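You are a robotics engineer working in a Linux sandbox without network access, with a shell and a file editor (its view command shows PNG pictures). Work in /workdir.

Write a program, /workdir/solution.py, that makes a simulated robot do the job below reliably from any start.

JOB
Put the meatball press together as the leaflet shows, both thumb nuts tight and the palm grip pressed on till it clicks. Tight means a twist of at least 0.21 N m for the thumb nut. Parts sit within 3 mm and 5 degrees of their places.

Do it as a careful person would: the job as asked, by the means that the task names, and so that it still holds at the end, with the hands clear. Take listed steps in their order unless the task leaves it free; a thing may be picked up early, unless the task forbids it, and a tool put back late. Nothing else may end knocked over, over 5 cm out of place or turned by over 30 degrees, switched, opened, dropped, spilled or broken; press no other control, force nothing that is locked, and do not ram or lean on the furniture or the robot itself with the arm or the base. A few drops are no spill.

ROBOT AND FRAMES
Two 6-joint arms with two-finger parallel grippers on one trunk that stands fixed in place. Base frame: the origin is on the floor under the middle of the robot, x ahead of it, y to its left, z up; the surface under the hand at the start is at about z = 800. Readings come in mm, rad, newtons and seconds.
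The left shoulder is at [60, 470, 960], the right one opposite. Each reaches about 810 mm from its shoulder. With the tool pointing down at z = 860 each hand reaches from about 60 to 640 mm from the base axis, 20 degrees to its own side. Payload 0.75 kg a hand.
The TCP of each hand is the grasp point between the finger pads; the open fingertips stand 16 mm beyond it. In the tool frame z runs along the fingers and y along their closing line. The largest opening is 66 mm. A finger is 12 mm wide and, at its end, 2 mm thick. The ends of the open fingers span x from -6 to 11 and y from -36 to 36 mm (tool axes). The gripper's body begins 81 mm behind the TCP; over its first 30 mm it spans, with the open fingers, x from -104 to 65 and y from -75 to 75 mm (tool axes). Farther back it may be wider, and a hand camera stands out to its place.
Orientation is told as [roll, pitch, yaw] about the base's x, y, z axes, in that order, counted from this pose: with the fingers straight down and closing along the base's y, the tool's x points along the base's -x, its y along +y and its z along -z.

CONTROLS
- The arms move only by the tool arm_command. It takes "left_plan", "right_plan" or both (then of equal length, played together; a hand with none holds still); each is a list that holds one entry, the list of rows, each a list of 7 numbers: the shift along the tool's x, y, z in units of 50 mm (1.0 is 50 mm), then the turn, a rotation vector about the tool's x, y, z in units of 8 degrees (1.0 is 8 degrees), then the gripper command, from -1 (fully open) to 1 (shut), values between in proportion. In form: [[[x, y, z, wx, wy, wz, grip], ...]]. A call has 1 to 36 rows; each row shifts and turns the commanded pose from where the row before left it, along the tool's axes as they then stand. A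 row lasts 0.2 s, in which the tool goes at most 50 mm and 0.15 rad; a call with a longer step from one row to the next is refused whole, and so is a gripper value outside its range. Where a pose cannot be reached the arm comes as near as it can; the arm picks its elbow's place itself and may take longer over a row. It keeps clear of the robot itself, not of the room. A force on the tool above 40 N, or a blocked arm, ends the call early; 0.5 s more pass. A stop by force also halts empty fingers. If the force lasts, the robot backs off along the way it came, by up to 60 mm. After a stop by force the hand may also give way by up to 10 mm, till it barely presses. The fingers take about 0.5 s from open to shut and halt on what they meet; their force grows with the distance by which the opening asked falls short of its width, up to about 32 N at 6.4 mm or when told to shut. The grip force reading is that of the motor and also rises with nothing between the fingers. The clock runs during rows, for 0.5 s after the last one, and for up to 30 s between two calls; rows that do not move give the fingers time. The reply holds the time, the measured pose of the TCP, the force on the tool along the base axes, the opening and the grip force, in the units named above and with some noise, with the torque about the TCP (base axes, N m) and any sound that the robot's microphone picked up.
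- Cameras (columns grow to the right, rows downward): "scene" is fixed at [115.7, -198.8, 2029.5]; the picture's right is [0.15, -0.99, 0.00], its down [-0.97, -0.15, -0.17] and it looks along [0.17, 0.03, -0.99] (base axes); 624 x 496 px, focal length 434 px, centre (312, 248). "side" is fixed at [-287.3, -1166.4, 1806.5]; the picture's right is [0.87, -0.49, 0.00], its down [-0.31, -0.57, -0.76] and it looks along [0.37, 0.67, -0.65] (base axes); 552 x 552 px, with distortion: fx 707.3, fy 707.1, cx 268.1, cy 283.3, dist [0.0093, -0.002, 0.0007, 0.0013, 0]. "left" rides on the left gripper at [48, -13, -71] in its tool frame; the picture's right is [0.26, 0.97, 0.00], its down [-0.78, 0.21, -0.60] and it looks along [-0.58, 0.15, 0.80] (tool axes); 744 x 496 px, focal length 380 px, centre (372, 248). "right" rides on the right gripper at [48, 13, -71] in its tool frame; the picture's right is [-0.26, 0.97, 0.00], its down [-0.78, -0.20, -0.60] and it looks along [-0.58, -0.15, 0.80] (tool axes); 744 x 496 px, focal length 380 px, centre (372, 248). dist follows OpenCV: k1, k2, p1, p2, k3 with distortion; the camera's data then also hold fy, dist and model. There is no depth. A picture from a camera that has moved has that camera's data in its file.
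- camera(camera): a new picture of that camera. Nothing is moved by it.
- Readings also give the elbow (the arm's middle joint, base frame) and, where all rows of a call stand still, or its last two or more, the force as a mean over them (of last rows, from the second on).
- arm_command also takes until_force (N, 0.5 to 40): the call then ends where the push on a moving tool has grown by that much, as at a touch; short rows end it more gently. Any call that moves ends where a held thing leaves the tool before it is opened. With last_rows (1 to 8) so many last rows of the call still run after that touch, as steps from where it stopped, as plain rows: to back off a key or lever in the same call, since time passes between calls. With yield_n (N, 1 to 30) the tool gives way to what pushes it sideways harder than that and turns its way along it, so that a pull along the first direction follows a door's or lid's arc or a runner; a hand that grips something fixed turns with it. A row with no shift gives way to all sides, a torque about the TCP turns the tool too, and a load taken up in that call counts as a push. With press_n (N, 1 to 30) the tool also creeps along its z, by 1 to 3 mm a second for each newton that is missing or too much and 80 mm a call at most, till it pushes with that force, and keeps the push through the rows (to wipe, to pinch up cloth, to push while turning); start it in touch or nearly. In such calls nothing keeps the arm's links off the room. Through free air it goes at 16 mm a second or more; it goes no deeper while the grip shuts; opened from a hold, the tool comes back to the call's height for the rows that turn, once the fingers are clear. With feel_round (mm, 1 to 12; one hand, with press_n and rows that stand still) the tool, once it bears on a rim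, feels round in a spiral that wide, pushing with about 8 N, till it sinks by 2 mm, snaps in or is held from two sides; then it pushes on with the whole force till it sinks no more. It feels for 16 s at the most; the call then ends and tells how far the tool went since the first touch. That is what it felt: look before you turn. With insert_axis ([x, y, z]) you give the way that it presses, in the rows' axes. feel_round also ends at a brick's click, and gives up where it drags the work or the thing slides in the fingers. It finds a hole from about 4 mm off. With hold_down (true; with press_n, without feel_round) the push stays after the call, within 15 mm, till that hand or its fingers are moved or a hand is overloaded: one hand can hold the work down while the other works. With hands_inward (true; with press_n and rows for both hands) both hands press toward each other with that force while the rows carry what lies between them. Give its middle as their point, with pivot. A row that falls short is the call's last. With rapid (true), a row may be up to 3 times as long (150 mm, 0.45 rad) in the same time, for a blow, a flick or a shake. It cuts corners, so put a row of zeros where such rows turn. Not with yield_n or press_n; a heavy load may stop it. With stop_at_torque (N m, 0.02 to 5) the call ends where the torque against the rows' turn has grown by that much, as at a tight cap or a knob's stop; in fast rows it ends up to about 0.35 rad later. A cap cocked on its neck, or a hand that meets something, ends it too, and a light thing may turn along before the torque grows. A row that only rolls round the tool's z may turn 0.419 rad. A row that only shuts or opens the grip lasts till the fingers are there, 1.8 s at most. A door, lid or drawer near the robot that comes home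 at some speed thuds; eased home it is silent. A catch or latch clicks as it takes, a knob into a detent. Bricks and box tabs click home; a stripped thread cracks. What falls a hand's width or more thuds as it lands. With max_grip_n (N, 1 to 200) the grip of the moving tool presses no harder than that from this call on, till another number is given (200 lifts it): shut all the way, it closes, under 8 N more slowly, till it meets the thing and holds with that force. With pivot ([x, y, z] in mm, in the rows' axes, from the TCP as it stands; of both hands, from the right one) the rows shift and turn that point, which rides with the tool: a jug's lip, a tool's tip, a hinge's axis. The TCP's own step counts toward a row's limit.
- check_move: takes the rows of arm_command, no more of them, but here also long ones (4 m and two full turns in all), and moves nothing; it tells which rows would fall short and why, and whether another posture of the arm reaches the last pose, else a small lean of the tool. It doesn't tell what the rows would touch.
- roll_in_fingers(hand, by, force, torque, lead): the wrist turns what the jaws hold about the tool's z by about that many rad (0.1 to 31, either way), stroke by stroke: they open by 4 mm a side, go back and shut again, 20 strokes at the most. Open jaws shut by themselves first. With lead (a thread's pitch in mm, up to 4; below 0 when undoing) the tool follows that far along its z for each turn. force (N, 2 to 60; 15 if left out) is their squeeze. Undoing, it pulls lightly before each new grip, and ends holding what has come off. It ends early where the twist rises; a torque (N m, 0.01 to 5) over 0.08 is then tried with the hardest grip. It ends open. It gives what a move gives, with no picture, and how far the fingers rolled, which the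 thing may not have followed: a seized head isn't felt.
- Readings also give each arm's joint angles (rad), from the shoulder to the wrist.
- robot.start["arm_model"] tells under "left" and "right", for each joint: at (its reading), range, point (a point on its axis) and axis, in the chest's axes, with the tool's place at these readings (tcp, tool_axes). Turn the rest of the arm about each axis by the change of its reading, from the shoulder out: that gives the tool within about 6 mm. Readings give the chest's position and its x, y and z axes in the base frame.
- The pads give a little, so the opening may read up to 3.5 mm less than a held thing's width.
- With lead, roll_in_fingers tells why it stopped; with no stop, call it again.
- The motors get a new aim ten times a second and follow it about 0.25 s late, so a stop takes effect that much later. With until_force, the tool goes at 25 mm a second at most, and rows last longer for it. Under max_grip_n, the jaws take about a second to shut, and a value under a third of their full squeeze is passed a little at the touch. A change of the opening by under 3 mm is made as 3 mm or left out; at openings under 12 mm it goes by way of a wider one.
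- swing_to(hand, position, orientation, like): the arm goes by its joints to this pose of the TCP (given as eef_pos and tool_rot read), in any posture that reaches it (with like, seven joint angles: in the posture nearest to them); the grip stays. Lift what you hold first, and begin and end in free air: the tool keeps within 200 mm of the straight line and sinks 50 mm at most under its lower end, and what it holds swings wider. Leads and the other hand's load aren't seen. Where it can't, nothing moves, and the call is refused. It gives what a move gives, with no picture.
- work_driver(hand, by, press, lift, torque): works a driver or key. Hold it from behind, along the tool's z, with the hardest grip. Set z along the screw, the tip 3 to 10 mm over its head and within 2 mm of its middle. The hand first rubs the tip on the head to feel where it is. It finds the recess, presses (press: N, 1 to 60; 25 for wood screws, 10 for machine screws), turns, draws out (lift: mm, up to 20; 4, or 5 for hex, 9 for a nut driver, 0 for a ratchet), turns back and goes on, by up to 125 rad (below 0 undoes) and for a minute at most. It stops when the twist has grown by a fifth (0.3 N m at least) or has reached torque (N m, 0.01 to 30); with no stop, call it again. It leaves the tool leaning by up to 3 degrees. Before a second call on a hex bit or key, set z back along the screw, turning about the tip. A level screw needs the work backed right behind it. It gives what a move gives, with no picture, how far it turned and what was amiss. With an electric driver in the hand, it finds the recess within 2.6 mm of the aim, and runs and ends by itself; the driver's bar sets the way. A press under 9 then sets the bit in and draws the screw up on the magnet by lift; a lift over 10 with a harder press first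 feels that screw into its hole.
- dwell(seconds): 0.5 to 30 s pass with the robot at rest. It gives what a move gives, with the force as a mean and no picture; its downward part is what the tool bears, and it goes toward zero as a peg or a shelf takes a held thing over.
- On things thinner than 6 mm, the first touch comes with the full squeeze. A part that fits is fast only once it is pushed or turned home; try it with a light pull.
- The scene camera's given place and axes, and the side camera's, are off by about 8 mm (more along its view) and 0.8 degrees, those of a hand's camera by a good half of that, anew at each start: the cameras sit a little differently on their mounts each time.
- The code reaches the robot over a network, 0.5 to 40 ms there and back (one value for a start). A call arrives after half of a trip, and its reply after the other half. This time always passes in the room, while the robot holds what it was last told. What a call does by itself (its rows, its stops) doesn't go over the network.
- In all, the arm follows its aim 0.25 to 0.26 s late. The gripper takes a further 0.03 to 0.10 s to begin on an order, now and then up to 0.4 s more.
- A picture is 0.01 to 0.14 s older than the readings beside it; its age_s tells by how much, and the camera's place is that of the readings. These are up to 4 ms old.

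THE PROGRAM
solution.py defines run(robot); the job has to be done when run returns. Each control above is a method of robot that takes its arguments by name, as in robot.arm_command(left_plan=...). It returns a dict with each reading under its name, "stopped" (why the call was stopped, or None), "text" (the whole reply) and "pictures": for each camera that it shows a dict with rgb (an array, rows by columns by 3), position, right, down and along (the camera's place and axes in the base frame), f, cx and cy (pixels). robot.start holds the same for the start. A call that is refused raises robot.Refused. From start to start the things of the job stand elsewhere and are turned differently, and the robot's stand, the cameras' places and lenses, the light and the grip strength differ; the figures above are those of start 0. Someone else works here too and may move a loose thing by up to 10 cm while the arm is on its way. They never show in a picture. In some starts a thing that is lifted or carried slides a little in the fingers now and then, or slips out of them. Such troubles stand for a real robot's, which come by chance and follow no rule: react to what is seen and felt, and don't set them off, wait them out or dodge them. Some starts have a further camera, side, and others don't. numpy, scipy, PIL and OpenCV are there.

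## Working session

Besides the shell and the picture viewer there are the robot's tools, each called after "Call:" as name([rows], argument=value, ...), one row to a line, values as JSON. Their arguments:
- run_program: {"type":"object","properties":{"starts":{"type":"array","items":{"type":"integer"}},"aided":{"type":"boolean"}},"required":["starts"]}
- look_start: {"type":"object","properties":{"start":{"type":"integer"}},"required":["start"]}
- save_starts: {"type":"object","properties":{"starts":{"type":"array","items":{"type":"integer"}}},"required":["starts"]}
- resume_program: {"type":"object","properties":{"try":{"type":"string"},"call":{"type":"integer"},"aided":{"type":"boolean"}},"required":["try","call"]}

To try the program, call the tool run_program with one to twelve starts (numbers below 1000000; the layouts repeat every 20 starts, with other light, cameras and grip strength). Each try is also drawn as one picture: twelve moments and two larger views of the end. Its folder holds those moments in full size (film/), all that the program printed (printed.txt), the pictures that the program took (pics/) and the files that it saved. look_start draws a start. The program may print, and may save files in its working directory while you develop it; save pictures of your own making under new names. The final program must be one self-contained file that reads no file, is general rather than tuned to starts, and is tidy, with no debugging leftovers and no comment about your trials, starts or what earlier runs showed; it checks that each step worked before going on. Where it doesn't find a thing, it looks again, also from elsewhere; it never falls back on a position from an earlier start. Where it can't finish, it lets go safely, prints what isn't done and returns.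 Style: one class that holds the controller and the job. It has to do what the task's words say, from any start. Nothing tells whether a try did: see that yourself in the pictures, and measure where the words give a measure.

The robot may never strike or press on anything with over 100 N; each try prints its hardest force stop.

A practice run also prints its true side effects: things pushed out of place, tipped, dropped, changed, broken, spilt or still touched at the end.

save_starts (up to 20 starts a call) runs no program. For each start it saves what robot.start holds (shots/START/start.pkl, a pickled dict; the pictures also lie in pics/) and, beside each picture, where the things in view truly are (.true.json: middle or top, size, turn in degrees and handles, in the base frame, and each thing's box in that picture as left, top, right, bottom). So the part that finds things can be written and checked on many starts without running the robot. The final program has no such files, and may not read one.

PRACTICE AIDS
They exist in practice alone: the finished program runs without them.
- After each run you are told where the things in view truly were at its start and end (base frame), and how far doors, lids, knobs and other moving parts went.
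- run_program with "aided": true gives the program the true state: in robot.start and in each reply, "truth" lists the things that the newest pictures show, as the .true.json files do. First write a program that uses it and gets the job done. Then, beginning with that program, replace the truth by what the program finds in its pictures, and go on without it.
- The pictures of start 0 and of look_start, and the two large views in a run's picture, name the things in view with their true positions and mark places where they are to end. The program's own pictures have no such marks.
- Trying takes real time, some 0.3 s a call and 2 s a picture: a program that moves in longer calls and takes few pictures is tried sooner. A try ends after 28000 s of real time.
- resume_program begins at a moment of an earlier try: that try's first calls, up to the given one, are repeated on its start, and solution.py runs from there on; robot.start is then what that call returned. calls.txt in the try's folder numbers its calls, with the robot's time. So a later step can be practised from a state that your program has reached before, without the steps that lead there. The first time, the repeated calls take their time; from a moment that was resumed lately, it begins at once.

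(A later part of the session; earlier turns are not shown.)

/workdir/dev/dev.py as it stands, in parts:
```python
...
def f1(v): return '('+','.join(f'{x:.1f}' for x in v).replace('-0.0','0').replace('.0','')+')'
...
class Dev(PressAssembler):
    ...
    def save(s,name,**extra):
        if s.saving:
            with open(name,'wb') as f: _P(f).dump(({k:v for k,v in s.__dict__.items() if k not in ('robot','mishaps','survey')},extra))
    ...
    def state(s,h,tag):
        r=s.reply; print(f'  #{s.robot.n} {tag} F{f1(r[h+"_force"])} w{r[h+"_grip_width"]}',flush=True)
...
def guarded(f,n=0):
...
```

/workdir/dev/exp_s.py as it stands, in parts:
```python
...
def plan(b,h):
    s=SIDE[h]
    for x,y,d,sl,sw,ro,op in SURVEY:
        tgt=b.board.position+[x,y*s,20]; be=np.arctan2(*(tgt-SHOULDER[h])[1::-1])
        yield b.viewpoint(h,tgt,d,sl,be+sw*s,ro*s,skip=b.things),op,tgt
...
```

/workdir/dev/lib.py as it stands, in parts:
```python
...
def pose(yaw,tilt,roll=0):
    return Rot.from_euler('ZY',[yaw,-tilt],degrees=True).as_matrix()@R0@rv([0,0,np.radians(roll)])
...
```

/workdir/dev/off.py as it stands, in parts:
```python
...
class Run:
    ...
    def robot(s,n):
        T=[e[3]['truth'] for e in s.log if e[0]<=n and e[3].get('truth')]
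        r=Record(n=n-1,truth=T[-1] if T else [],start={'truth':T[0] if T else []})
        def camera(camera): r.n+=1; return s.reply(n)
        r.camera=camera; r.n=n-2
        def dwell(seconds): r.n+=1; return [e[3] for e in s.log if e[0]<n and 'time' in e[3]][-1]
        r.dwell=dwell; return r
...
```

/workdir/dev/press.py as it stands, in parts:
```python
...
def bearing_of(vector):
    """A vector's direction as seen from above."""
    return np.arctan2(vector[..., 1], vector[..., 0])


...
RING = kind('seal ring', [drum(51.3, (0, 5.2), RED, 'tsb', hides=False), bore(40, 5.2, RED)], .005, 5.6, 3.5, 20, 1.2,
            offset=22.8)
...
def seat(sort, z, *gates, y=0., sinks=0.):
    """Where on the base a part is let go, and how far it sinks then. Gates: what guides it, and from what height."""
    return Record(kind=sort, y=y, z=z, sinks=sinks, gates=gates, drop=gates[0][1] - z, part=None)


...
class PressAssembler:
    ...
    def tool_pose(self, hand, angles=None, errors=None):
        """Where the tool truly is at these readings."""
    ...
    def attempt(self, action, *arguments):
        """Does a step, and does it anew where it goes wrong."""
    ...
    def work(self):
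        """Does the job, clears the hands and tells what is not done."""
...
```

View /workdir/v/a.png

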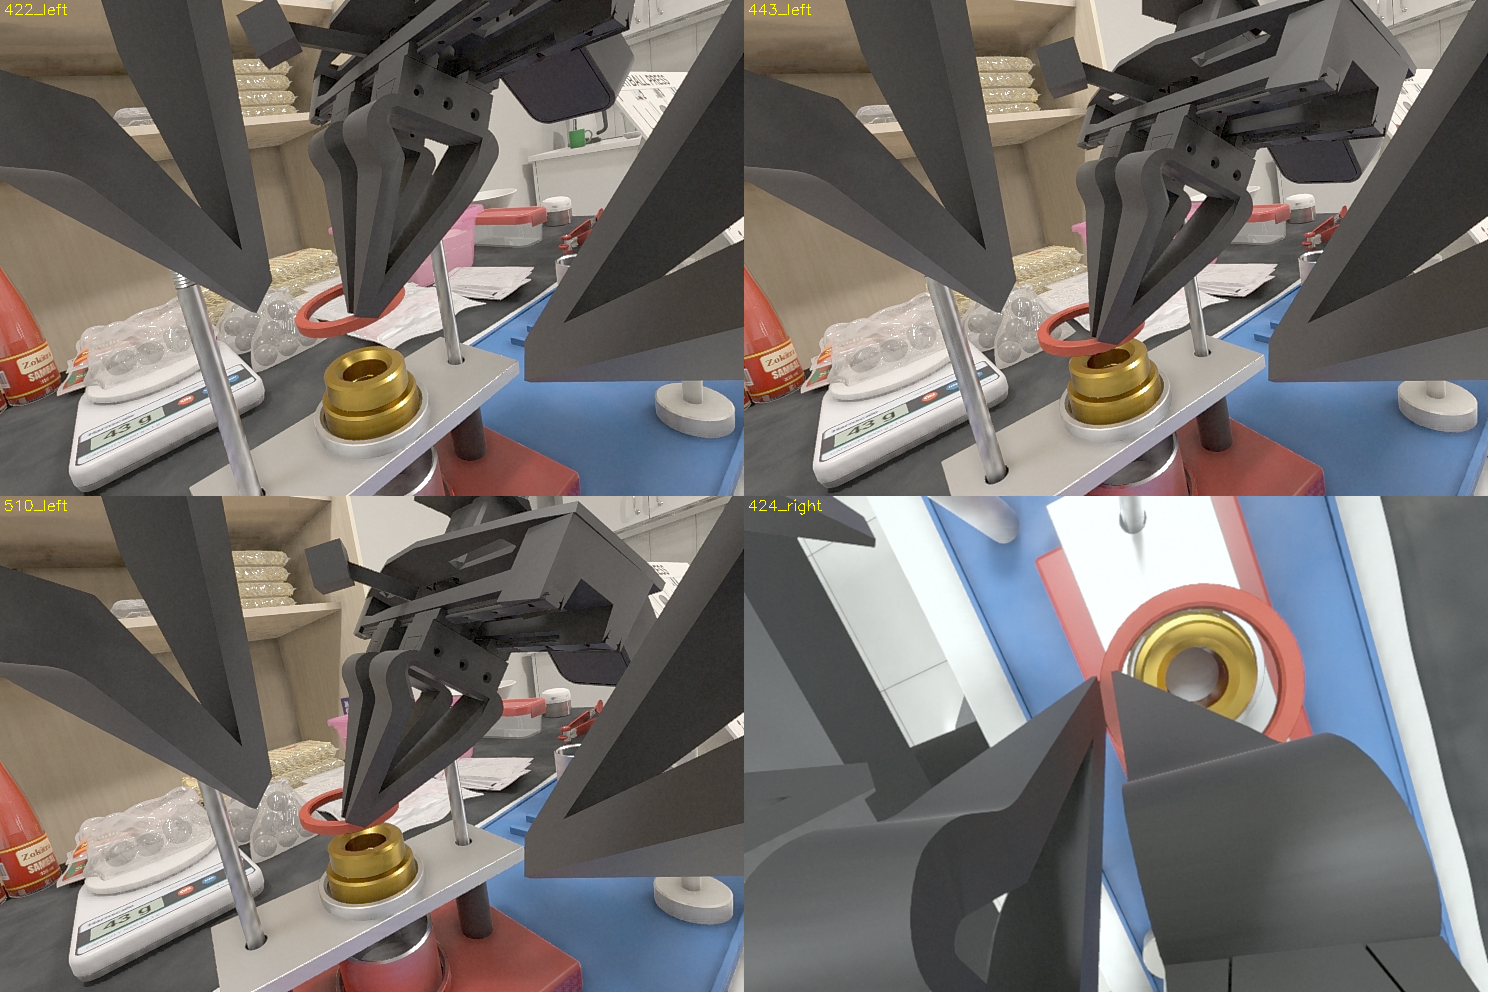

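```bash
cd /workdir/dev; cat > exp_ring.py <<'EOF'
from dev import *
press.ATTEMPTS=3
class X(Dev):
    def assemble(s):
        s.attempt(s.survey)
        for step in s.steps[:5]:
            while not all(seat.part for seat in step):
                s.tried=[]; s.attempt(s.fit_part)
    def line_up(s,plan,height):
        if plan.part.kind is RING: s.save(f'line_{s.robot.n}.pkl',plan=plan,height=height); print(f'  line_up #{s.robot.n} to {height:.1f} base',f1(s.base.pose[0]),f'{np.degrees(bearing_of(s.base.pose[1][:,0])):.1f}')
        super().line_up(plan,height)
    def settle(s,hand,pose,*a,**k):
        super().settle(hand,pose,*a,**k)
        if s.arm[hand].held and s.arm[hand].held.kind is RING: s.state(hand,'settled '+f1(s.tool_pose(hand)[0]-pose[0]))
run=guarded(lambda t:X(t).work())
EOF
python3 build.py exp_ring; cat src/40_belief.py
```

```text
    # ------------------------------------------------------------ what is known, and how well

    def new_unknowns(self, spreads):
        """Adds unknowns to the common covariance and tells where they are in it."""
        first = len(self.spread)
        self.spread = np.pad(self.spread, (0, len(spreads)))
        self.spread[first:, first:] = np.diag(np.square(spreads))
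        return slice(first, len(self.spread))

    def new_thing(self, sort, pose, spreads):
        """A thing; while a hand holds it, its pose is counted in that hand's tool frame."""
        return Record(kind=sort, pose=pose, slot=self.new_unknowns(spreads), hand=None, seat=None)

    def pose_of(self, item):
        """A thing's pose in the base frame, whether it is held or not."""
        return onto(self.tool_pose(item.hand), item.pose) if item.hand else item.pose

    def reset(self, item, pose, spreads, follows=None, about=None):
        """Gives a thing a new pose, known up to these spreads beyond what is unknown of the thing that it follows."""
        item.pose = pose
        step = np.eye(len(self.spread))
        step[item.slot] = 0
        if follows:
            step[item.slot, follows.slot] = carry(pose[0] - follows.pose[0])
        self.spread = step @ self.spread @ step.T
        self.loosen([item], spreads, about)

    def loosen(self, items, spreads, about=None):
        """Allows for these things having moved together by about that much."""
        about = items[0].pose[0] if about is None else about
        effect = np.zeros((len(self.spread), 6))
        for item in items:
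            effect[item.slot] = carry(item.pose[0] - about) * spreads
        self.spread += effect @ effect.T

    def forget_play(self, hand, angles):
        """What was learnt about the joints' play holds less, the farther they have moved since."""
        arm = self.arm[hand]
        keep = np.exp(-.03 - np.linalg.norm(angles - arm.last_seen) / .25)
        index = np.r_[arm.slot][PLAY]
        arm.errors[PLAY] *= keep
        self.spread[index] *= keep
        self.spread[:, index] *= keep
        self.spread[index, index] += (1 - keep**2) * ARM_SPREAD[PLAY]**2
        arm.last_seen = angles

    def arm_slopes(self, hand, pose_at, about, angles=None):
        """How a pose on an arm twists about a point with each unknown."""
        arm = self.arm[hand]
        steps = np.diag(ARM_SPREAD * 1e-3)
        positions, axes = pose_at(hand, angles, arm.errors + np.vstack([0 * ARM_SPREAD, steps]))
        slopes = np.zeros((6, len(self.spread)))
        twists = np.c_[positions[1:] - positions[0], turn_vector(axes[1:] @ axes[0].T)]
        slopes[:, arm.slot] = twists.T / steps.diagonal()
        return carry(about - positions[0]) @ slopes

    def thing_slopes(self, item):
        """How a thing twists with each unknown."""
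        slopes, axes = np.zeros((6, len(self.spread))), np.eye(3)
        if item.hand:
            slopes = self.arm_slopes(item.hand, self.tool_pose, self.pose_of(item)[0])
            axes = self.tool_pose(item.hand)[1]
        slopes[:, item.slot] = np.kron(np.eye(2), axes)
        return slopes

    def correct(self, fit, final=True):
        """Takes a fitted twist, which depends on the unknowns by the fit's slopes, into all that is known."""
        gain = np.linalg.solve(fit.prior, fit.slopes @ self.spread).T
        change = gain @ fit.twist
        for arm in self.arm.values():
            arm.errors = arm.errors + change[arm.slot]
        for item in [self.board, self.base] + self.parts:
            item.pose = twisted(item.pose, change[item.slot])
        if final:
            self.spread -= gain @ (fit.prior - fit.spread) @ gain.T
            self.spread = (self.spread + self.spread.T) / 2

    # ------------------------------------------------------------ looking

    def blockers(self, item=None):
        """The pieces that may hide a thing, with their poses."""
        return [([piece for piece in other.kind.shape if piece.hides], self.pose_of(other))
                for other in [self.base] + self.parts if other is not item]

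    def view_from(self, hand):
        """A new picture from a hand, with the readings that go with it."""
        self.rest()
        view = prepare(self.robot.camera(camera=hand)['pictures'][hand])
        view.hand, view.angles, view.opening = hand, self.joints(hand), self.width(hand)
        centres, radii = self.balls(OTHER[hand], self.joints(OTHER[hand])[None], self.width(OTHER[hand]))
        view.balls = np.c_[centres[0], radii]
        return view

    def observe_fingers(self, views):
        """Finds from a hand's own fingertips how its camera is mounted."""
        hand, origin = views[0].hand, (np.zeros(3), np.eye(3))
        for final in (False, True)[len(views) == 1:]:
            mount = twisted(self.arm[hand].eye, self.arm[hand].errors[MOUNT])
            slopes = np.zeros((6, len(self.spread)))
            slopes[:, self.arm[hand].slot][:, MOUNT] = -carry(-mount[0])
            prior = slopes @ self.spread @ slopes.T + FIT_FLOOR
            own = [Record(**{**vars(view), 'eye': mount, 'balls': view.balls[:0]}) for view in views]
            fit = best_alignment(own, finger_outline, origin, prior, (), self.rng)
            if fit.quality > .4 and fit.surprise < 40:
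                fit.slopes, fit.prior = slopes, prior
                self.correct(fit, final)

    def cover_fingers(self, view):
        """Rules out the part of a view that the hand's own fingers take up."""
        mount = twisted(self.arm[view.hand].eye, self.arm[view.hand].errors[MOUNT])
        covered = np.zeros(view.free.shape, np.uint8)
        for side in (-1, 1):
            corners = np.array([(x, side * (view.opening / 2 + y), z) for z, x0, x1, y0, y1 in FINGER[:5]
                                for x, y in ((x0, y0), (x1, y0), (x0, y1), (x1 - .25 * (y1 - y0), y1))])
            cv2.fillConvexPoly(covered, cv2.convexHull(project(view, corners, mount).astype(np.int32)), 1)
        view.free &= cv2.dilate(covered, np.ones((7, 7), np.uint8)) == 0

    def trial(self, view, item):
        """Fits a thing to a view, as far as what is known allows."""
        view.eye, pose = self.eye_pose(view.hand, view.angles), self.pose_of(item)
        if not in_view(view, pose[0] + pose[1] @ item.kind.middle, np.hypot(item.kind.radius, item.kind.height / 2)):
            return Record(good=False, quality=0., count=0., support=0., surprise=0.)
        slopes = self.thing_slopes(item) - self.arm_slopes(view.hand, self.eye_pose, pose[0], view.angles)
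        prior = slopes @ self.spread @ slopes.T + FIT_FLOOR
        fit = best_alignment([view], partial(outline, item.kind), pose, prior, self.blockers(item), self.rng)
        fit.good = fit.quality > .25 and fit.support * fit.quality > 1.5 + .4 * min(fit.blur, 12) and fit.surprise < 45
        fit.slopes, fit.prior = slopes, prior
        return fit

    def allow_for_jolt(self, item):
        """Allows for a thing having hung on its way down to its seat, or been pushed."""
        if item.seat:
            self.loosen([item], [1.5, 1.5, 5, .08, .08, .01])
        else:
            riders = [part for part in self.parts if part.seat and item is self.base]
            self.loosen([item] + riders, [6, 6, .2, .003, .003, .07])

    def observe(self, view, item, wary=False):
        """Fits a thing to a view; if wary, also as it may be after a jolt. A good fit corrects all that is known."""
        fit = self.trial(view, item)
        if wary and fit.count and fit.quality < .7:
            calm = self.spread.copy()
            self.allow_for_jolt(item)
            jolted = self.trial(view, item)
            if jolted.good and jolted.support > fit.support + .14 * jolted.count + 3:
                fit = jolted
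            else:
                self.spread = calm
        for _ in range(2):
            if fit.good and item is self.base and np.linalg.norm(fit.twist * [1, 1, 1, 300, 300, 300]) > 10:
                self.correct(fit, final=False)
                fit = self.trial(view, item)
        if fit.good:
            self.correct(fit)
        view.eye = self.eye_pose(view.hand, view.angles)
        return fit

    def retrace(self, part, views):
        """Looks whether a held part has slid in the fingers, and takes a new pose that suits clearly better."""
        def merit(pose):
            part.pose = pose
            return np.mean([even_merit(self.trial(view, part)) for view in views])

        tool, before, calm = self.tool_pose(part.hand), part.pose, self.spread.copy()
        best, found = 1.1 * merit(before) + .04, None
        if best > .55:
            return
        twist = np.kron(np.eye(2), tool[1]) @ carry(before[0] - PAD) * [4, .7, 4, .02, .14, .03]
        self.loosen([part], [.5, .3, .5, .005, .01, .005], PAD)
        for down, ahead in ((0, 0), (8, 0), (16, 0), (24, 0), (-8, 0), (0, 9), (0, -9)):
            start = raised(onto(tool, before), -down)
            start = start[0] + np.cross(UP, tool[1][:, 1]) * ahead, start[1]
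            fit = best_alignment(views, partial(outline, part.kind), start, twist @ twist.T + FIT_FLOOR,
                                 self.blockers(part), self.rng)
            if fit.count:
                pose = onto(inverse(tool), twisted(start, fit.twist))
                score = merit(pose) - np.linalg.norm(pose[0] - before[0]) / 700
                if score > best:
                    best, found = score, pose
        part.pose = found or before
        self.spread = calm
        if found:
            self.loosen([part], [1.5, .7, 1.5, .02, .04, .02], PAD)

    def look(self, hand, *wanted):
        """Takes a picture and fits the base, the board, the parts nearby and at last the wanted things to it."""
        view = self.view_from(hand)
        if not self.arm[hand].held:
            self.observe_fingers([view])
        self.cover_fingers(view)
        for each in HANDS:
            self.forget_play(each, self.joints(each))
        eye = self.eye_pose(hand)[0]
        others = [part for part in self.parts if not part.hand and not any(part is item for item in wanted)
                  and np.linalg.norm(part.pose[0] - eye) < 330]
        self.base.fit = self.observe(view, self.base)
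        if self.base.fit.count > 40 and not self.base.fit.good:
            self.base.fit = self.observe(view, self.base, wary=True)
        for item in [self.board] + others:
            item.fit = self.observe(view, item)
        for item in wanted:
            item.fit = self.observe(view, item, wary=True)
        return view

    # ------------------------------------------------------------ finding things

    def likely_places(self, sort, lean, views, low, high):
        """The resting poses with this lean (degrees), within a stretch of the board, that suit the views best."""
        lying = lean % 180 > 0
        step = np.clip(sort.radius / 7, 2.5 + lying, 6)
        cell, span = 22 * step, max(sort.radius, lying * sort.height / 2)
        period = 2 * np.pi if lying and not sort.reversible else np.pi
        yaws = np.arange(0, period, 1.3 * step / span) if lying or not sort.round else [0.]
        square = np.stack(np.meshgrid(*[np.arange(0, cell - 1, step)] * 2), -1).reshape(-1, 2)
        press = [self.base] + [part for part in self.parts if part.seat]
        ground = ground_heights([(onto(inverse(self.board.pose), item.pose),
                                  [piece for piece in solids(item.kind) if piece.half[0] > 12]) for item in press])
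        found = []
        for corner in product(np.arange(low[0], high[0], cell), np.arange(low[1], high[1], cell)):
            places = corner + square[(corner + square <= high).all(1)]
            middle = onto(self.board.pose, (np.r_[places.mean(0), sort.height / 2], np.eye(3)))[0]
            seeing = [view for view in views if in_view(view, middle, cell / 3)
                      and np.linalg.norm(view.eye[0] - middle) < 480 + cell / 2]
            for yaw in yaws if seeing else ():
                axes = spin(2, yaw) @ spin(1, np.radians(lean))
                poses = onto(self.board.pose, resting_poses(sort, places, axes, ground))
                total, shown = np.sum([contrast(view, sort, poses, .6 * step) for view in seeing], 0)
                scores = total / (shown + .5)
                found += [(scores[i], poses[0][i], poses[1][i]) for i in np.argsort(-scores)[:12]]
        best, apart = [], max(.7 * span, 12)
        for score, position, axes in sorted(found, key=lambda entry: -entry[0]):
            if score > .08 and len(best) < 12 and all(np.linalg.norm(position - other[0]) > apart for other in best):
                best.append((position, axes))
        return best

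    def candidates(self, sort, views, poses):
        """Fits of a sort of part to the views, from each of these poses. In rating one, each view may be a bit off."""
        fits, model, blockers = [], partial(outline, sort), self.blockers()
        for pose in poses:
            lean = .01 + .07 * (pose[1][2, 2] < .999 or not sort.round or abs(pose[0][2] - self.base.pose[0][2]) > 1)
            shift, yaw = 2 + sort.radius / 25, .001 if sort.round and abs(pose[1][2, 2]) > .8 else .05
            prior = np.diag([shift, shift, 30 * lean, lean, lean, yaw])**2
            near = [view for view in views if np.linalg.norm(view.eye[0] - pose[0]) < 520]
            fit = best_alignment(near, model, pose, prior, blockers, self.rng)
            if fit.quality > .1:
                fit.kind, fit.pose, fit.hand = sort, twisted(pose, fit.twist), None
                singly = [align([view], model, fit.pose, VIEW_DOUBT, blockers, self.rng) for view in near]
                support, count = np.sum([(each.support - each.surprise / 2, each.count) for each in singly], 0)
                misses = sum(other is sort and np.linalg.norm(place - fit.pose[0]) < 12 for other, place in self.misses)
                middle = (fit.pose[0] + fit.pose[1] @ sort.middle - self.board.pose[0]) @ self.board.pose[1]
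                change = self.changes[np.linalg.norm((TABLE_GRID - middle)[..., :2], axis=2) < 7].max(initial=0)
                hint = np.clip(.7 * change - .05, 0, .14)
                fit.merit = support / (count + 30) - fit.surprise / 400 - .06 * misses + hint
                fit.evidence = (fit.merit - .15) * np.sqrt(count)
                fits += [fit] * bool(has_its_colour(near, singly))
        return fits

    def overlaps(self, sort, pose, things=None):
        """Whether a part at this pose would share its room with one of these things, or with any that is known."""
        cover = thing_balls(sort)
        centres = pose[0] + cover[:, :3] @ pose[1].T
        return any((distance_to(piece, (centres - item.pose[0]) @ item.pose[1]) < .4 * cover[:, 3]).any()
                   for item in ([self.base] + self.parts if things is None else things) if not item.hand
                   for piece in solids(item.kind))

    def find(self, views, least, fallen=False, low=(-140, -425), high=(155, 440)):
        """Adds the unknown parts that the views show within a stretch of the board: standing, or also fallen."""
        for view in views:
            view.eye = self.eye_pose(view.hand, view.angles)
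        fits = []
        for sort in {sort.name: sort for sort in self.unknown_parts()}.values():
            poses = [pose for lean in (0, *sort.lies * fallen)
                     for pose in self.likely_places(sort, lean, views, low, high)]
            fits += [fit for fit in self.candidates(sort, views, poses) if not self.overlaps(fit.kind, fit.pose)]
            for seat in self.seats_due() if fallen and self.seats_due()[0].kind is sort else ():
                poses = [raised(self.seat_pose(seat), rise) for rise in np.arange(-seat.sinks, seat.drop + 4, 5)]
                fits += [fit for fit in self.candidates(sort, views, poses) if self.over(fit.pose, seat)]
        added = []
        fits = [fit for fit in fits if not any(rival.kind is fit.kind and rival.evidence > fit.evidence
                                               and self.overlaps(fit.kind, fit.pose, [rival]) for rival in fits)]
        for fit in sorted(fits, key=lambda fit: -fit.merit):
            missing = any(sort is fit.kind for sort in self.unknown_parts())
            if fit.merit > least and missing and not self.overlaps(fit.kind, fit.pose, added):
                spreads = np.sqrt(fit.spread.diagonal()) + [1, 1, .2, 0, 0, .005]
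                added.append(self.new_thing(fit.kind, fit.pose, spreads))
                self.parts.append(added[-1])
        self.unseen = [UNSEEN_PARTS] if self.unknown_parts() else []

    def study(self, views):
        """Learns from the first views how the arms truly stand, and where the base and the board are."""
        for hand in HANDS:
            self.observe_fingers([view for view in views if view.hand == hand])
        for view in views:
            self.cover_fingers(view)
            self.forget_play(view.hand, view.angles)
            for item in (self.base, self.board):
                self.observe(view, item)
```

Call:
run_program(starts=[221,231], aided=true)

```text
start 221: the program ran to its end; ended at 846 s after 534 calls; force stops 0; side effects: none; picture: runs/042_start221/film.png
truly, at the start (base frame, mm): catch cup middle [448.0, 408.0, 827.0], turned -90.0 degrees; cradle plate middle [460.0, 267.0, 824.0], turned -90.0 degrees; brass die middle [448.0, -88.0, 822.0], turned -90.0 degrees; seal ring middle [448.0, -173.0, 819.0], turned -90.0 degrees; press barrel middle [448.0, -263.0, 838.0], turned -90.0 degrees; press plunger middle [320.0, -126.0, 863.0], turned -19.0 degrees; bridge bar middle [384.0, 267.0, 822.0], turned -90.0 degrees; short spacer middle [281.0, 366.0, 826.0], turned 76.0 degrees; long spacer middle [387.0, 426.0, 848.0], turned -138.0 degrees; short spacer middle [384.0, 383.0, 835.0], turned -95.0 degrees; long spacer middle [331.0, 177.0, 848.0], turned -110.0 degrees; thumb nut middle [282.0, -190.0, 810.0], turned 32.0 degrees; thumb nut middle [348.0, -221.0, 816.0], turned -90.0 degrees; palm grip middle [388.0, -299.0, 825.0], turned -7.0 degrees; press base middle [398.0, 62.0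, 902.0], turned -90.0 degrees; draining board middle [398.0, 62.0, 812.0], turned -90.0 degrees
truly, at the end (base frame, mm): catch cup middle [397.0, 62.0, 847.0], turned 29.0 degrees; cradle plate middle [398.0, 63.0, 888.0], turned -90.0 degrees; brass die middle [397.0, 64.0, 902.0], turned 162.0 degrees; seal ring middle [392.0, 69.0, 912.0], turned 72.0 degrees; press barrel middle [448.0, -263.0, 838.0], turned -90.0 degrees; press plunger middle [320.0, -126.0, 863.0], turned -19.0 degrees; bridge bar middle [384.0, 267.0, 822.0], turned -90.0 degrees; short spacer middle [398.0, 125.0, 855.0], turned -144.0 degrees; long spacer middle [387.0, 426.0, 848.0], turned -138.0 degrees; short spacer middle [399.0, 0.0, 855.0], turned -173.0 degrees; long spacer middle [331.0, 177.0, 848.0], turned -110.0 degrees; thumb nut middle [282.0, -190.0, 810.0], turned 31.0 degrees; thumb nut middle [348.0, -221.0, 816.0], turned -90.0 degrees; palm grip middle [388.0, -299.0, 825.0], turned -7.0 degrees; meatball press leaflet middle [409.0, -566.0, 933.0], turned -88.0 degrees
Trouble: the seal ring is not down on its seat
Trouble: there is no way to grip the seal ring
ARRIVED #481 true
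FOUND seal ring 0.22 at(-2.7,2.9,94.1) e(3.3,-4.1,-8.9) t8/35
Trouble: there is no way to grip the seal ring
Giving up: a step went wrong 3 times
Not done: fitting the seal ring, fitting the barrel, fitting the plunger, fitting the long spacer, fitting the long spac
end #534 real 1674

start 231: the program ran to its end; ended at 630 s after 387 calls; force stops 0; side effects: none; picture: runs/042_start231/film.png
truly, at the start (base frame, mm): catch cup middle [448.0, 358.0, 827.0], turned -90.0 degrees; cradle plate middle [460.0, 217.0, 824.0], turned -90.0 degrees; brass die middle [375.0, -220.0, 822.0], turned 56.0 degrees; seal ring middle [448.0, -223.0, 819.0], turned -90.0 degrees; press barrel middle [450.0, -349.0, 838.0], turned -150.0 degrees; press plunger middle [390.0, -153.0, 863.0], turned 0.0 degrees; bridge bar middle [384.0, 217.0, 822.0], turned -90.0 degrees; short spacer middle [280.0, 140.0, 826.0], turned -97.0 degrees; long spacer middle [374.0, 330.0, 848.0], turned -23.0 degrees; short spacer middle [315.0, 193.0, 835.0], turned -176.0 degrees; long spacer middle [309.0, 331.0, 848.0], turned -113.0 degrees; thumb nut middle [518.0, -40.0, 807.0], turned -153.0 degrees; thumb nut middle [315.0, -267.0, 816.0], turned 3.0 degrees; palm grip middle [348.0, -336.0, 825.0], turned -90.0 degrees; press base middle [398.0, 12.0, 902.0], turned -90.0 degrees; draining board middle [398.0, 12.0, 812.0], turned -90.0 degrees
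truly, at the end (base frame, mm): catch cup middle [398.0, 12.0, 847.0], turned 24.0 degrees; cradle plate middle [398.0, 12.0, 888.0], turned -91.0 degrees; brass die middle [397.0, 11.0, 902.0], turned -78.0 degrees; seal ring middle [398.0, 12.0, 906.0], turned -117.0 degrees; press barrel middle [450.0, -349.0, 838.0], turned -150.0 degrees; press plunger middle [390.0, -153.0, 863.0], turned 0.0 degrees; bridge bar middle [384.0, 217.0, 822.0], turned -90.0 degrees; short spacer middle [398.0, -49.0, 855.0], turned 148.0 degrees; long spacer middle [374.0, 330.0, 848.0], turned -23.0 degrees; short spacer middle [398.0, 73.0, 855.0], turned -159.0 degrees; long spacer middle [309.0, 331.0, 848.0], turned -113.0 degrees; thumb nut middle [518.0, -40.0, 807.0], turned -153.0 degrees; thumb nut middle [315.0, -267.0, 816.0], turned 3.0 degrees; palm grip middle [348.0, -336.0, 825.0], turned -90.0 degrees; meatball press leaflet middle [388.0, -618.0, 933.0], turned -89.0 degrees
Not done: fitting the barrel, fitting the plunger, fitting the long spacer, fitting the long spacer, fitting the bridge 
end #387 real 1217
```

```bash
cd /workdir/runs; awk '/^== brass die/{p=1} p' 042_start221/trace.txt | cut -c1-170 | head -120
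```

```text
== brass die right (120,45,0) y0 cost 3.4 #286 t465 real 883 d1 
  #290 r B47/98/s5 56/81/s2 at(50.3,-150.2,13.7) e(0.3,-0.2,0.7) t0/0
  #294 r B58/71/s2 54/74/s4 at(50.4,-150.3,13.7) e(0.4,-0.3,0.7) t0/0
  #299 gripped 33.6 N F(1.9,0.6,-0.2) w38.4
  #302 r B48/71/s2
      held 57/63/s0 at(47.6,-150.4,48.6) e(0.6,-0.4,0.6) t1/1
  #307 l B44/49/s4
  #309 r B44/36/s3
      held 50/56/s1 at(2.6,-0.4,130.9) e(-0.4,-0.4,-0.1) t3/2
  #312 l B42/55/s1
  #314 r B46/27/s0
      held 52/58/s2 at(-2,1.5,106.1) e(0,0.5,0.1) t0/0
  #320 wiggle 0 to 79: 83.7 F(0.7,3.9,0.4) w38.2
  #321 wiggle 2 to 78: 87.0 F(-0.3,0.4,-3) w38.2
  #322 wiggle 3.5 to 77: 86.9 F(2,5.2,-1) w38.2
  #325 l B39/51/s0
  #327 r B44/25/s1
      held 54/59/s3 at(-2.1,6.6,104.1) e(-0.1,-0.4,0.1) t2/2
  #334 l B39/50/s2
  #336 r B45/26/s0
      held 52/57/s1 at(-1,1.6,104.7) e(0,-0.4,0.7) t0/0
  #344 wiggle 0 to 79: 86.2 F(0,-0.1,1.7) w38.2
  #345 wiggle 2 to 78: 87.1 F(3.1,7.2,-2.5) w38.2
  #346 wiggle 3.5 to 77: 86.8 F(4.2,8.2,-2.8) w38.2
  #349 l B43/53/s1
  #351 r B45/30/s3
      held 54/59/s1 at(-0.4,7.4,110.1) e(-0.4,0.4,0.1) t2/2
  #356 l B42/55/s1
  #358 r B46/27/s0
      held 51/56/s2 at(-1.1,0.8,105) e(-0.1,-0.2,0) t0/0
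  #366 wiggle 0 to 79: 80.4 F(-1,-0.2,0.8) w38.2
  #368 l B42/58/s0
  #370 r B44/19/s0
      held 51/44/s0 at(-1.2,1.3,93.9) e(-0.2,0.3,-0.1) t0/0
  #374 centre (-1.2,1.2,80.4)->(-0.7,0.2,80.3) in 4 F(5.9,18,-3) w38.2
  #374 release at 80.3 F(5.9,18,-3) w38.2
  #379 l B43/73/s0 41/30/s1 at(-0.5,0.2,93.8) e(0.5,0.2,0.8) t0/0
  #381 r B43/34/s1 49/61/s1 at(-0.6,0.1,93.7) e(0.4,0.1,0.7) t0/0
== seal ring right (-70,20,180) y0 cost 8.1 #381 t616 real 1225 d1 
  #386 r B82/23/s0 84/58/s1 at(50.4,-235.4,10.2) e(0.4,-0.4,0.2) t1/0
  #390 r B- 77/47/s1 at(50.4,-235.4,10.2) e(0.4,-0.4,0.2) t1/0
  #396 gripped 32.7 N F(-0.7,-1.1,-4.5) w4.1
  #399 r B61/5/s0
      held 74/36/s2 at(50.7,-235.5,53.1) e(0.7,-0.5,-0.9) t3/2
  #404 l B36/38/s1
  #406 r B67/37/s2
      held 59/28/s2 at(-2.1,-0.4,140.2) e(-0.1,0.6,0.2) t1/1
  line_up #406 to 110.5 base (401,61.3,808.8) -0.1
  #415 settled (0.1,0.7,-2.8) F(9.6,13.1,0.5) w3.7
  #417 l B30/23/s1
  #419 r B77/37/s1
      held 78/37/s1 at(-0.7,-0.9,110) e(0.3,0.1,0) t4/4
  #428 settled (0,-0.8,-0.6) F(-5.4,-6.8,-0.2) w3.7
  #430 l B29/22/s1
  #432 r B76/40/s1
      held 72/34/s1 at(-0.7,-1,112) e(0.3,0,0) t1/1
  line_up #432 to 106.5 base (401,61.3,808.8) -0.1
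  #440 settled (-1.1,2.5,-0.8) F(-9,-12.8,0.2) w3.7
  #442 l B36/26/s1
  #444 r B77/39/s1
      held 76/36/s1 at(-1.3,2.4,108.8) e(-0.3,0.4,-0.2) t1/0
  line_up #444 to 106.5 base (401,61.3,808.8) -0.1
  #449 settled (-6.3,2.9,0.5) F(-0.4,1.2,-2.3) w3.7
  #451 l B31/22/s0 brass die:19/14/s5!
  #453 r B86/46/s2 brass die:7/5/s1!
      held 63/29/s0 at(-6.9,3.9,110.1) e(0.1,-0.1,0.1) t0/1
  #458 settled (-5.4,3.1,0.1) F(-2.2,-3.5,1.5) w3.7
  #460 l B30/21/s0 brass die:16/12/s5!
  #462 r B89/45/s1 brass die:9/6/s6!
      held 56/26/s0 at(-6,3.5,109.4) e(0,-0.5,0.4) t1/1
  #467 settled (-5.6,3.4,0.6) F(0.7,0,-0.9) w3.7
  #469 l B31/22/s0 brass die:20/14/s6!
  #471 r B82/45/s2 brass die:7/5/s4!
      held 57/27/s0 at(-6.4,4.7,110.2) e(-0.4,-0.3,0.2) t1/1
  #471 release at 107.6 F(0.4,0.6,0) w3.7
  #476 l B38/41/s1 13/6/s3! at(0,0,97.6) e(6,-7,-5.4) t0/35
  #478 r B80/76/s0 38/15/s4 at(-2.1,1.6,103.3) e(3.9,-5.4,0.3) t2/35
Trouble: the seal ring is not down on its seat
Trouble: there is no way to grip the seal ring
  ARRIVED #481 true
  #484 l B56/105/s1
  #487 l B61/98/s0
  #490 l B48/118/s1
  missing ['seal ring'] real 1567
  #493 l B44/106/s1
  #496 l B53/80/s3
  #499 l B47/82/s2
  #502 l B64/40/s0
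  #505 l B41/9/s1
  #508 l B72/12/s2
  #511 l B47/62/s1
  missing ['seal ring'] real 1607
  #515 r B49/120/s1
  #518 r B48/86/s1
  #521 r B67/40/s1
  #524 r B88/23/s0
  #527 r B90/35/s0
  #530 r B-
  #533 r B51/68/s1
  FOUND seal ring 0.22 at(-2.7,2.9,94.1) e(3.3,-4.1,-8.9) t8/35
  missing [] real 1661
Trouble: there is no way to grip the seal ring
Giving up: a step went wrong 3 times
Not done: fitting the seal ring, fitting the barrel, fitting the plunger, fitting the long spacer, fitting the long spacer, fitting the bridge bar, fitting the thumb nut,
end #534 real 1674
```

```bash
cd /workdir/runs; awk '/^== seal ring/{p=1} p' 042_start231/trace.txt | cut -c1-170 | head -50;  grep -h "^== seal ring" 03[2367]_start*/trace.txt | cut -c1-50 | sort | uniq -c
```

```text
== seal ring right (80,20,0) y0 cost 4.3 #319 t527 real 1019 d1 
  #323 r B- 70/61/s1 at(49.5,-236.1,10.1) e(-0.5,-1.1,0.1) t1/0
  #328 r B- 65/44/s1 at(49.5,-236.2,10) e(-0.5,-1.2,0) t1/0
  #331 gripped 32.6 N F(2.8,0.6,5) w4.6
  #334 r B2/0/s0!
      held 60/32/s10 at(49.5,-231.7,55.1) e(-0.5,-1.7,0.1) t2/2
  #338 l B37/49/s1
  #340 r B49/26/s2
      held 48/26/s0 at(-1.5,-0.4,134.8) e(-0.5,-0.4,-0.2) t1/1
  line_up #340 to 112.2 base (408,11.7,808.7) 0.3
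  #346 settled (0,0.2,-0.3) F(-1.4,-1.6,-3.2) w4.2
  #348 l B38/46/s1
  #350 r B53/19/s1 bridge bar:18/10/s0!
      held 50/27/s2 at(0.1,-0.1,115.5) e(0.1,-0.1,-0.5) t0/0
  #355 settled (0.2,-0.2,0.6) F(4.5,5.7,-2) w4.2
  #357 l B40/47/s1
  #359 r B53/20/s2 bridge bar:21/11/s0!
      held 53/29/s0 at(-0.3,-0.5,116.4) e(-0.3,0.5,-0.6) t0/1
  line_up #359 to 107.3 base (408,11.7,808.7) 0.3
  #368 settled (0.7,0.6,1.4) F(1.5,2.6,3.3) w4.2
  #370 l B37/44/s3
  #372 r B63/20/s1 bridge bar:6/3/s1!
      held 44/24/s3 at(0.7,0.2,110.7) e(-0.3,0.2,0.7) t0/1
  line_up #372 to 107.6 base (407.9,11.7,808.7) 0.3
  #378 settled (-0.3,0,0.4) F(-3.2,-3.4,0.7) w4.2
  #378 release at 108.0 F(-3.2,-3.4,0.7) w4.2
  #383 l B39/52/s0 73/31/s2 at(0.2,-0.4,97.6) e(0.2,-0.4,0.6) t1/0
  #385 r B55/35/s2 78/37/s3 at(-0.2,-0.1,97.9) e(-0.2,-0.1,0.9) t0/0
Not done: fitting the barrel, fitting the plunger, fitting the long spacer, fitting the long spacer, fitting the bridge bar, fitting the thumb nut, fitting the thumb nut,
end #387 real 1217
      1 == seal ring left (-60,35,180) y0 cost 14.3 #371 t
      1 == seal ring right (-60,40,0) y0 cost 10.2 #336 t5
      1 == seal ring right (-80,30,0) y0 cost 5.1 #468 t87
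      1 == seal ring right (-80,30,0) y0 cost 5.4 #374 t62
      1 == seal ring right (-80,30,0) y0 cost 5.6 #345 t53
      1 == seal ring right (-90,15,0) y0 cost 3.9 #322 t49
      1 == seal ring right (100,20,0) y0 cost 3.5 #438 t82
      1 == seal ring right (100,20,0) y0 cost 4.0 #384 t58
      1 == seal ring right (100,20,180) y0 cost 8.1 #364 t
      1 == seal ring right (70,30,180) y0 cost 12.6 #356 t
      1 == seal ring right (80,15,0) y0 cost 3.4 #380 t688
      1 == seal ring right (80,20,0) y0 cost 3.7 #318 t487
      1 == seal ring right (80,20,0) y0 cost 3.9 #313 t512
      1 == seal ring right (80,20,0) y0 cost 4.0 #347 t600
      1 == seal ring right (80,20,0) y0 cost 4.0 #407 t703
      1 == seal ring right (80,20,0) y0 cost 4.1 #318 t498
      1 == seal ring right (80,20,0) y0 cost 4.1 #347 t580
      1 == seal ring right (80,20,0) y0 cost 4.2 #314 t558
      1 == seal ring right (80,20,0) y0 cost 4.3 #326 t562
      1 == seal ring right (80,20,0) y0 cost 4.3 #338 t565
```

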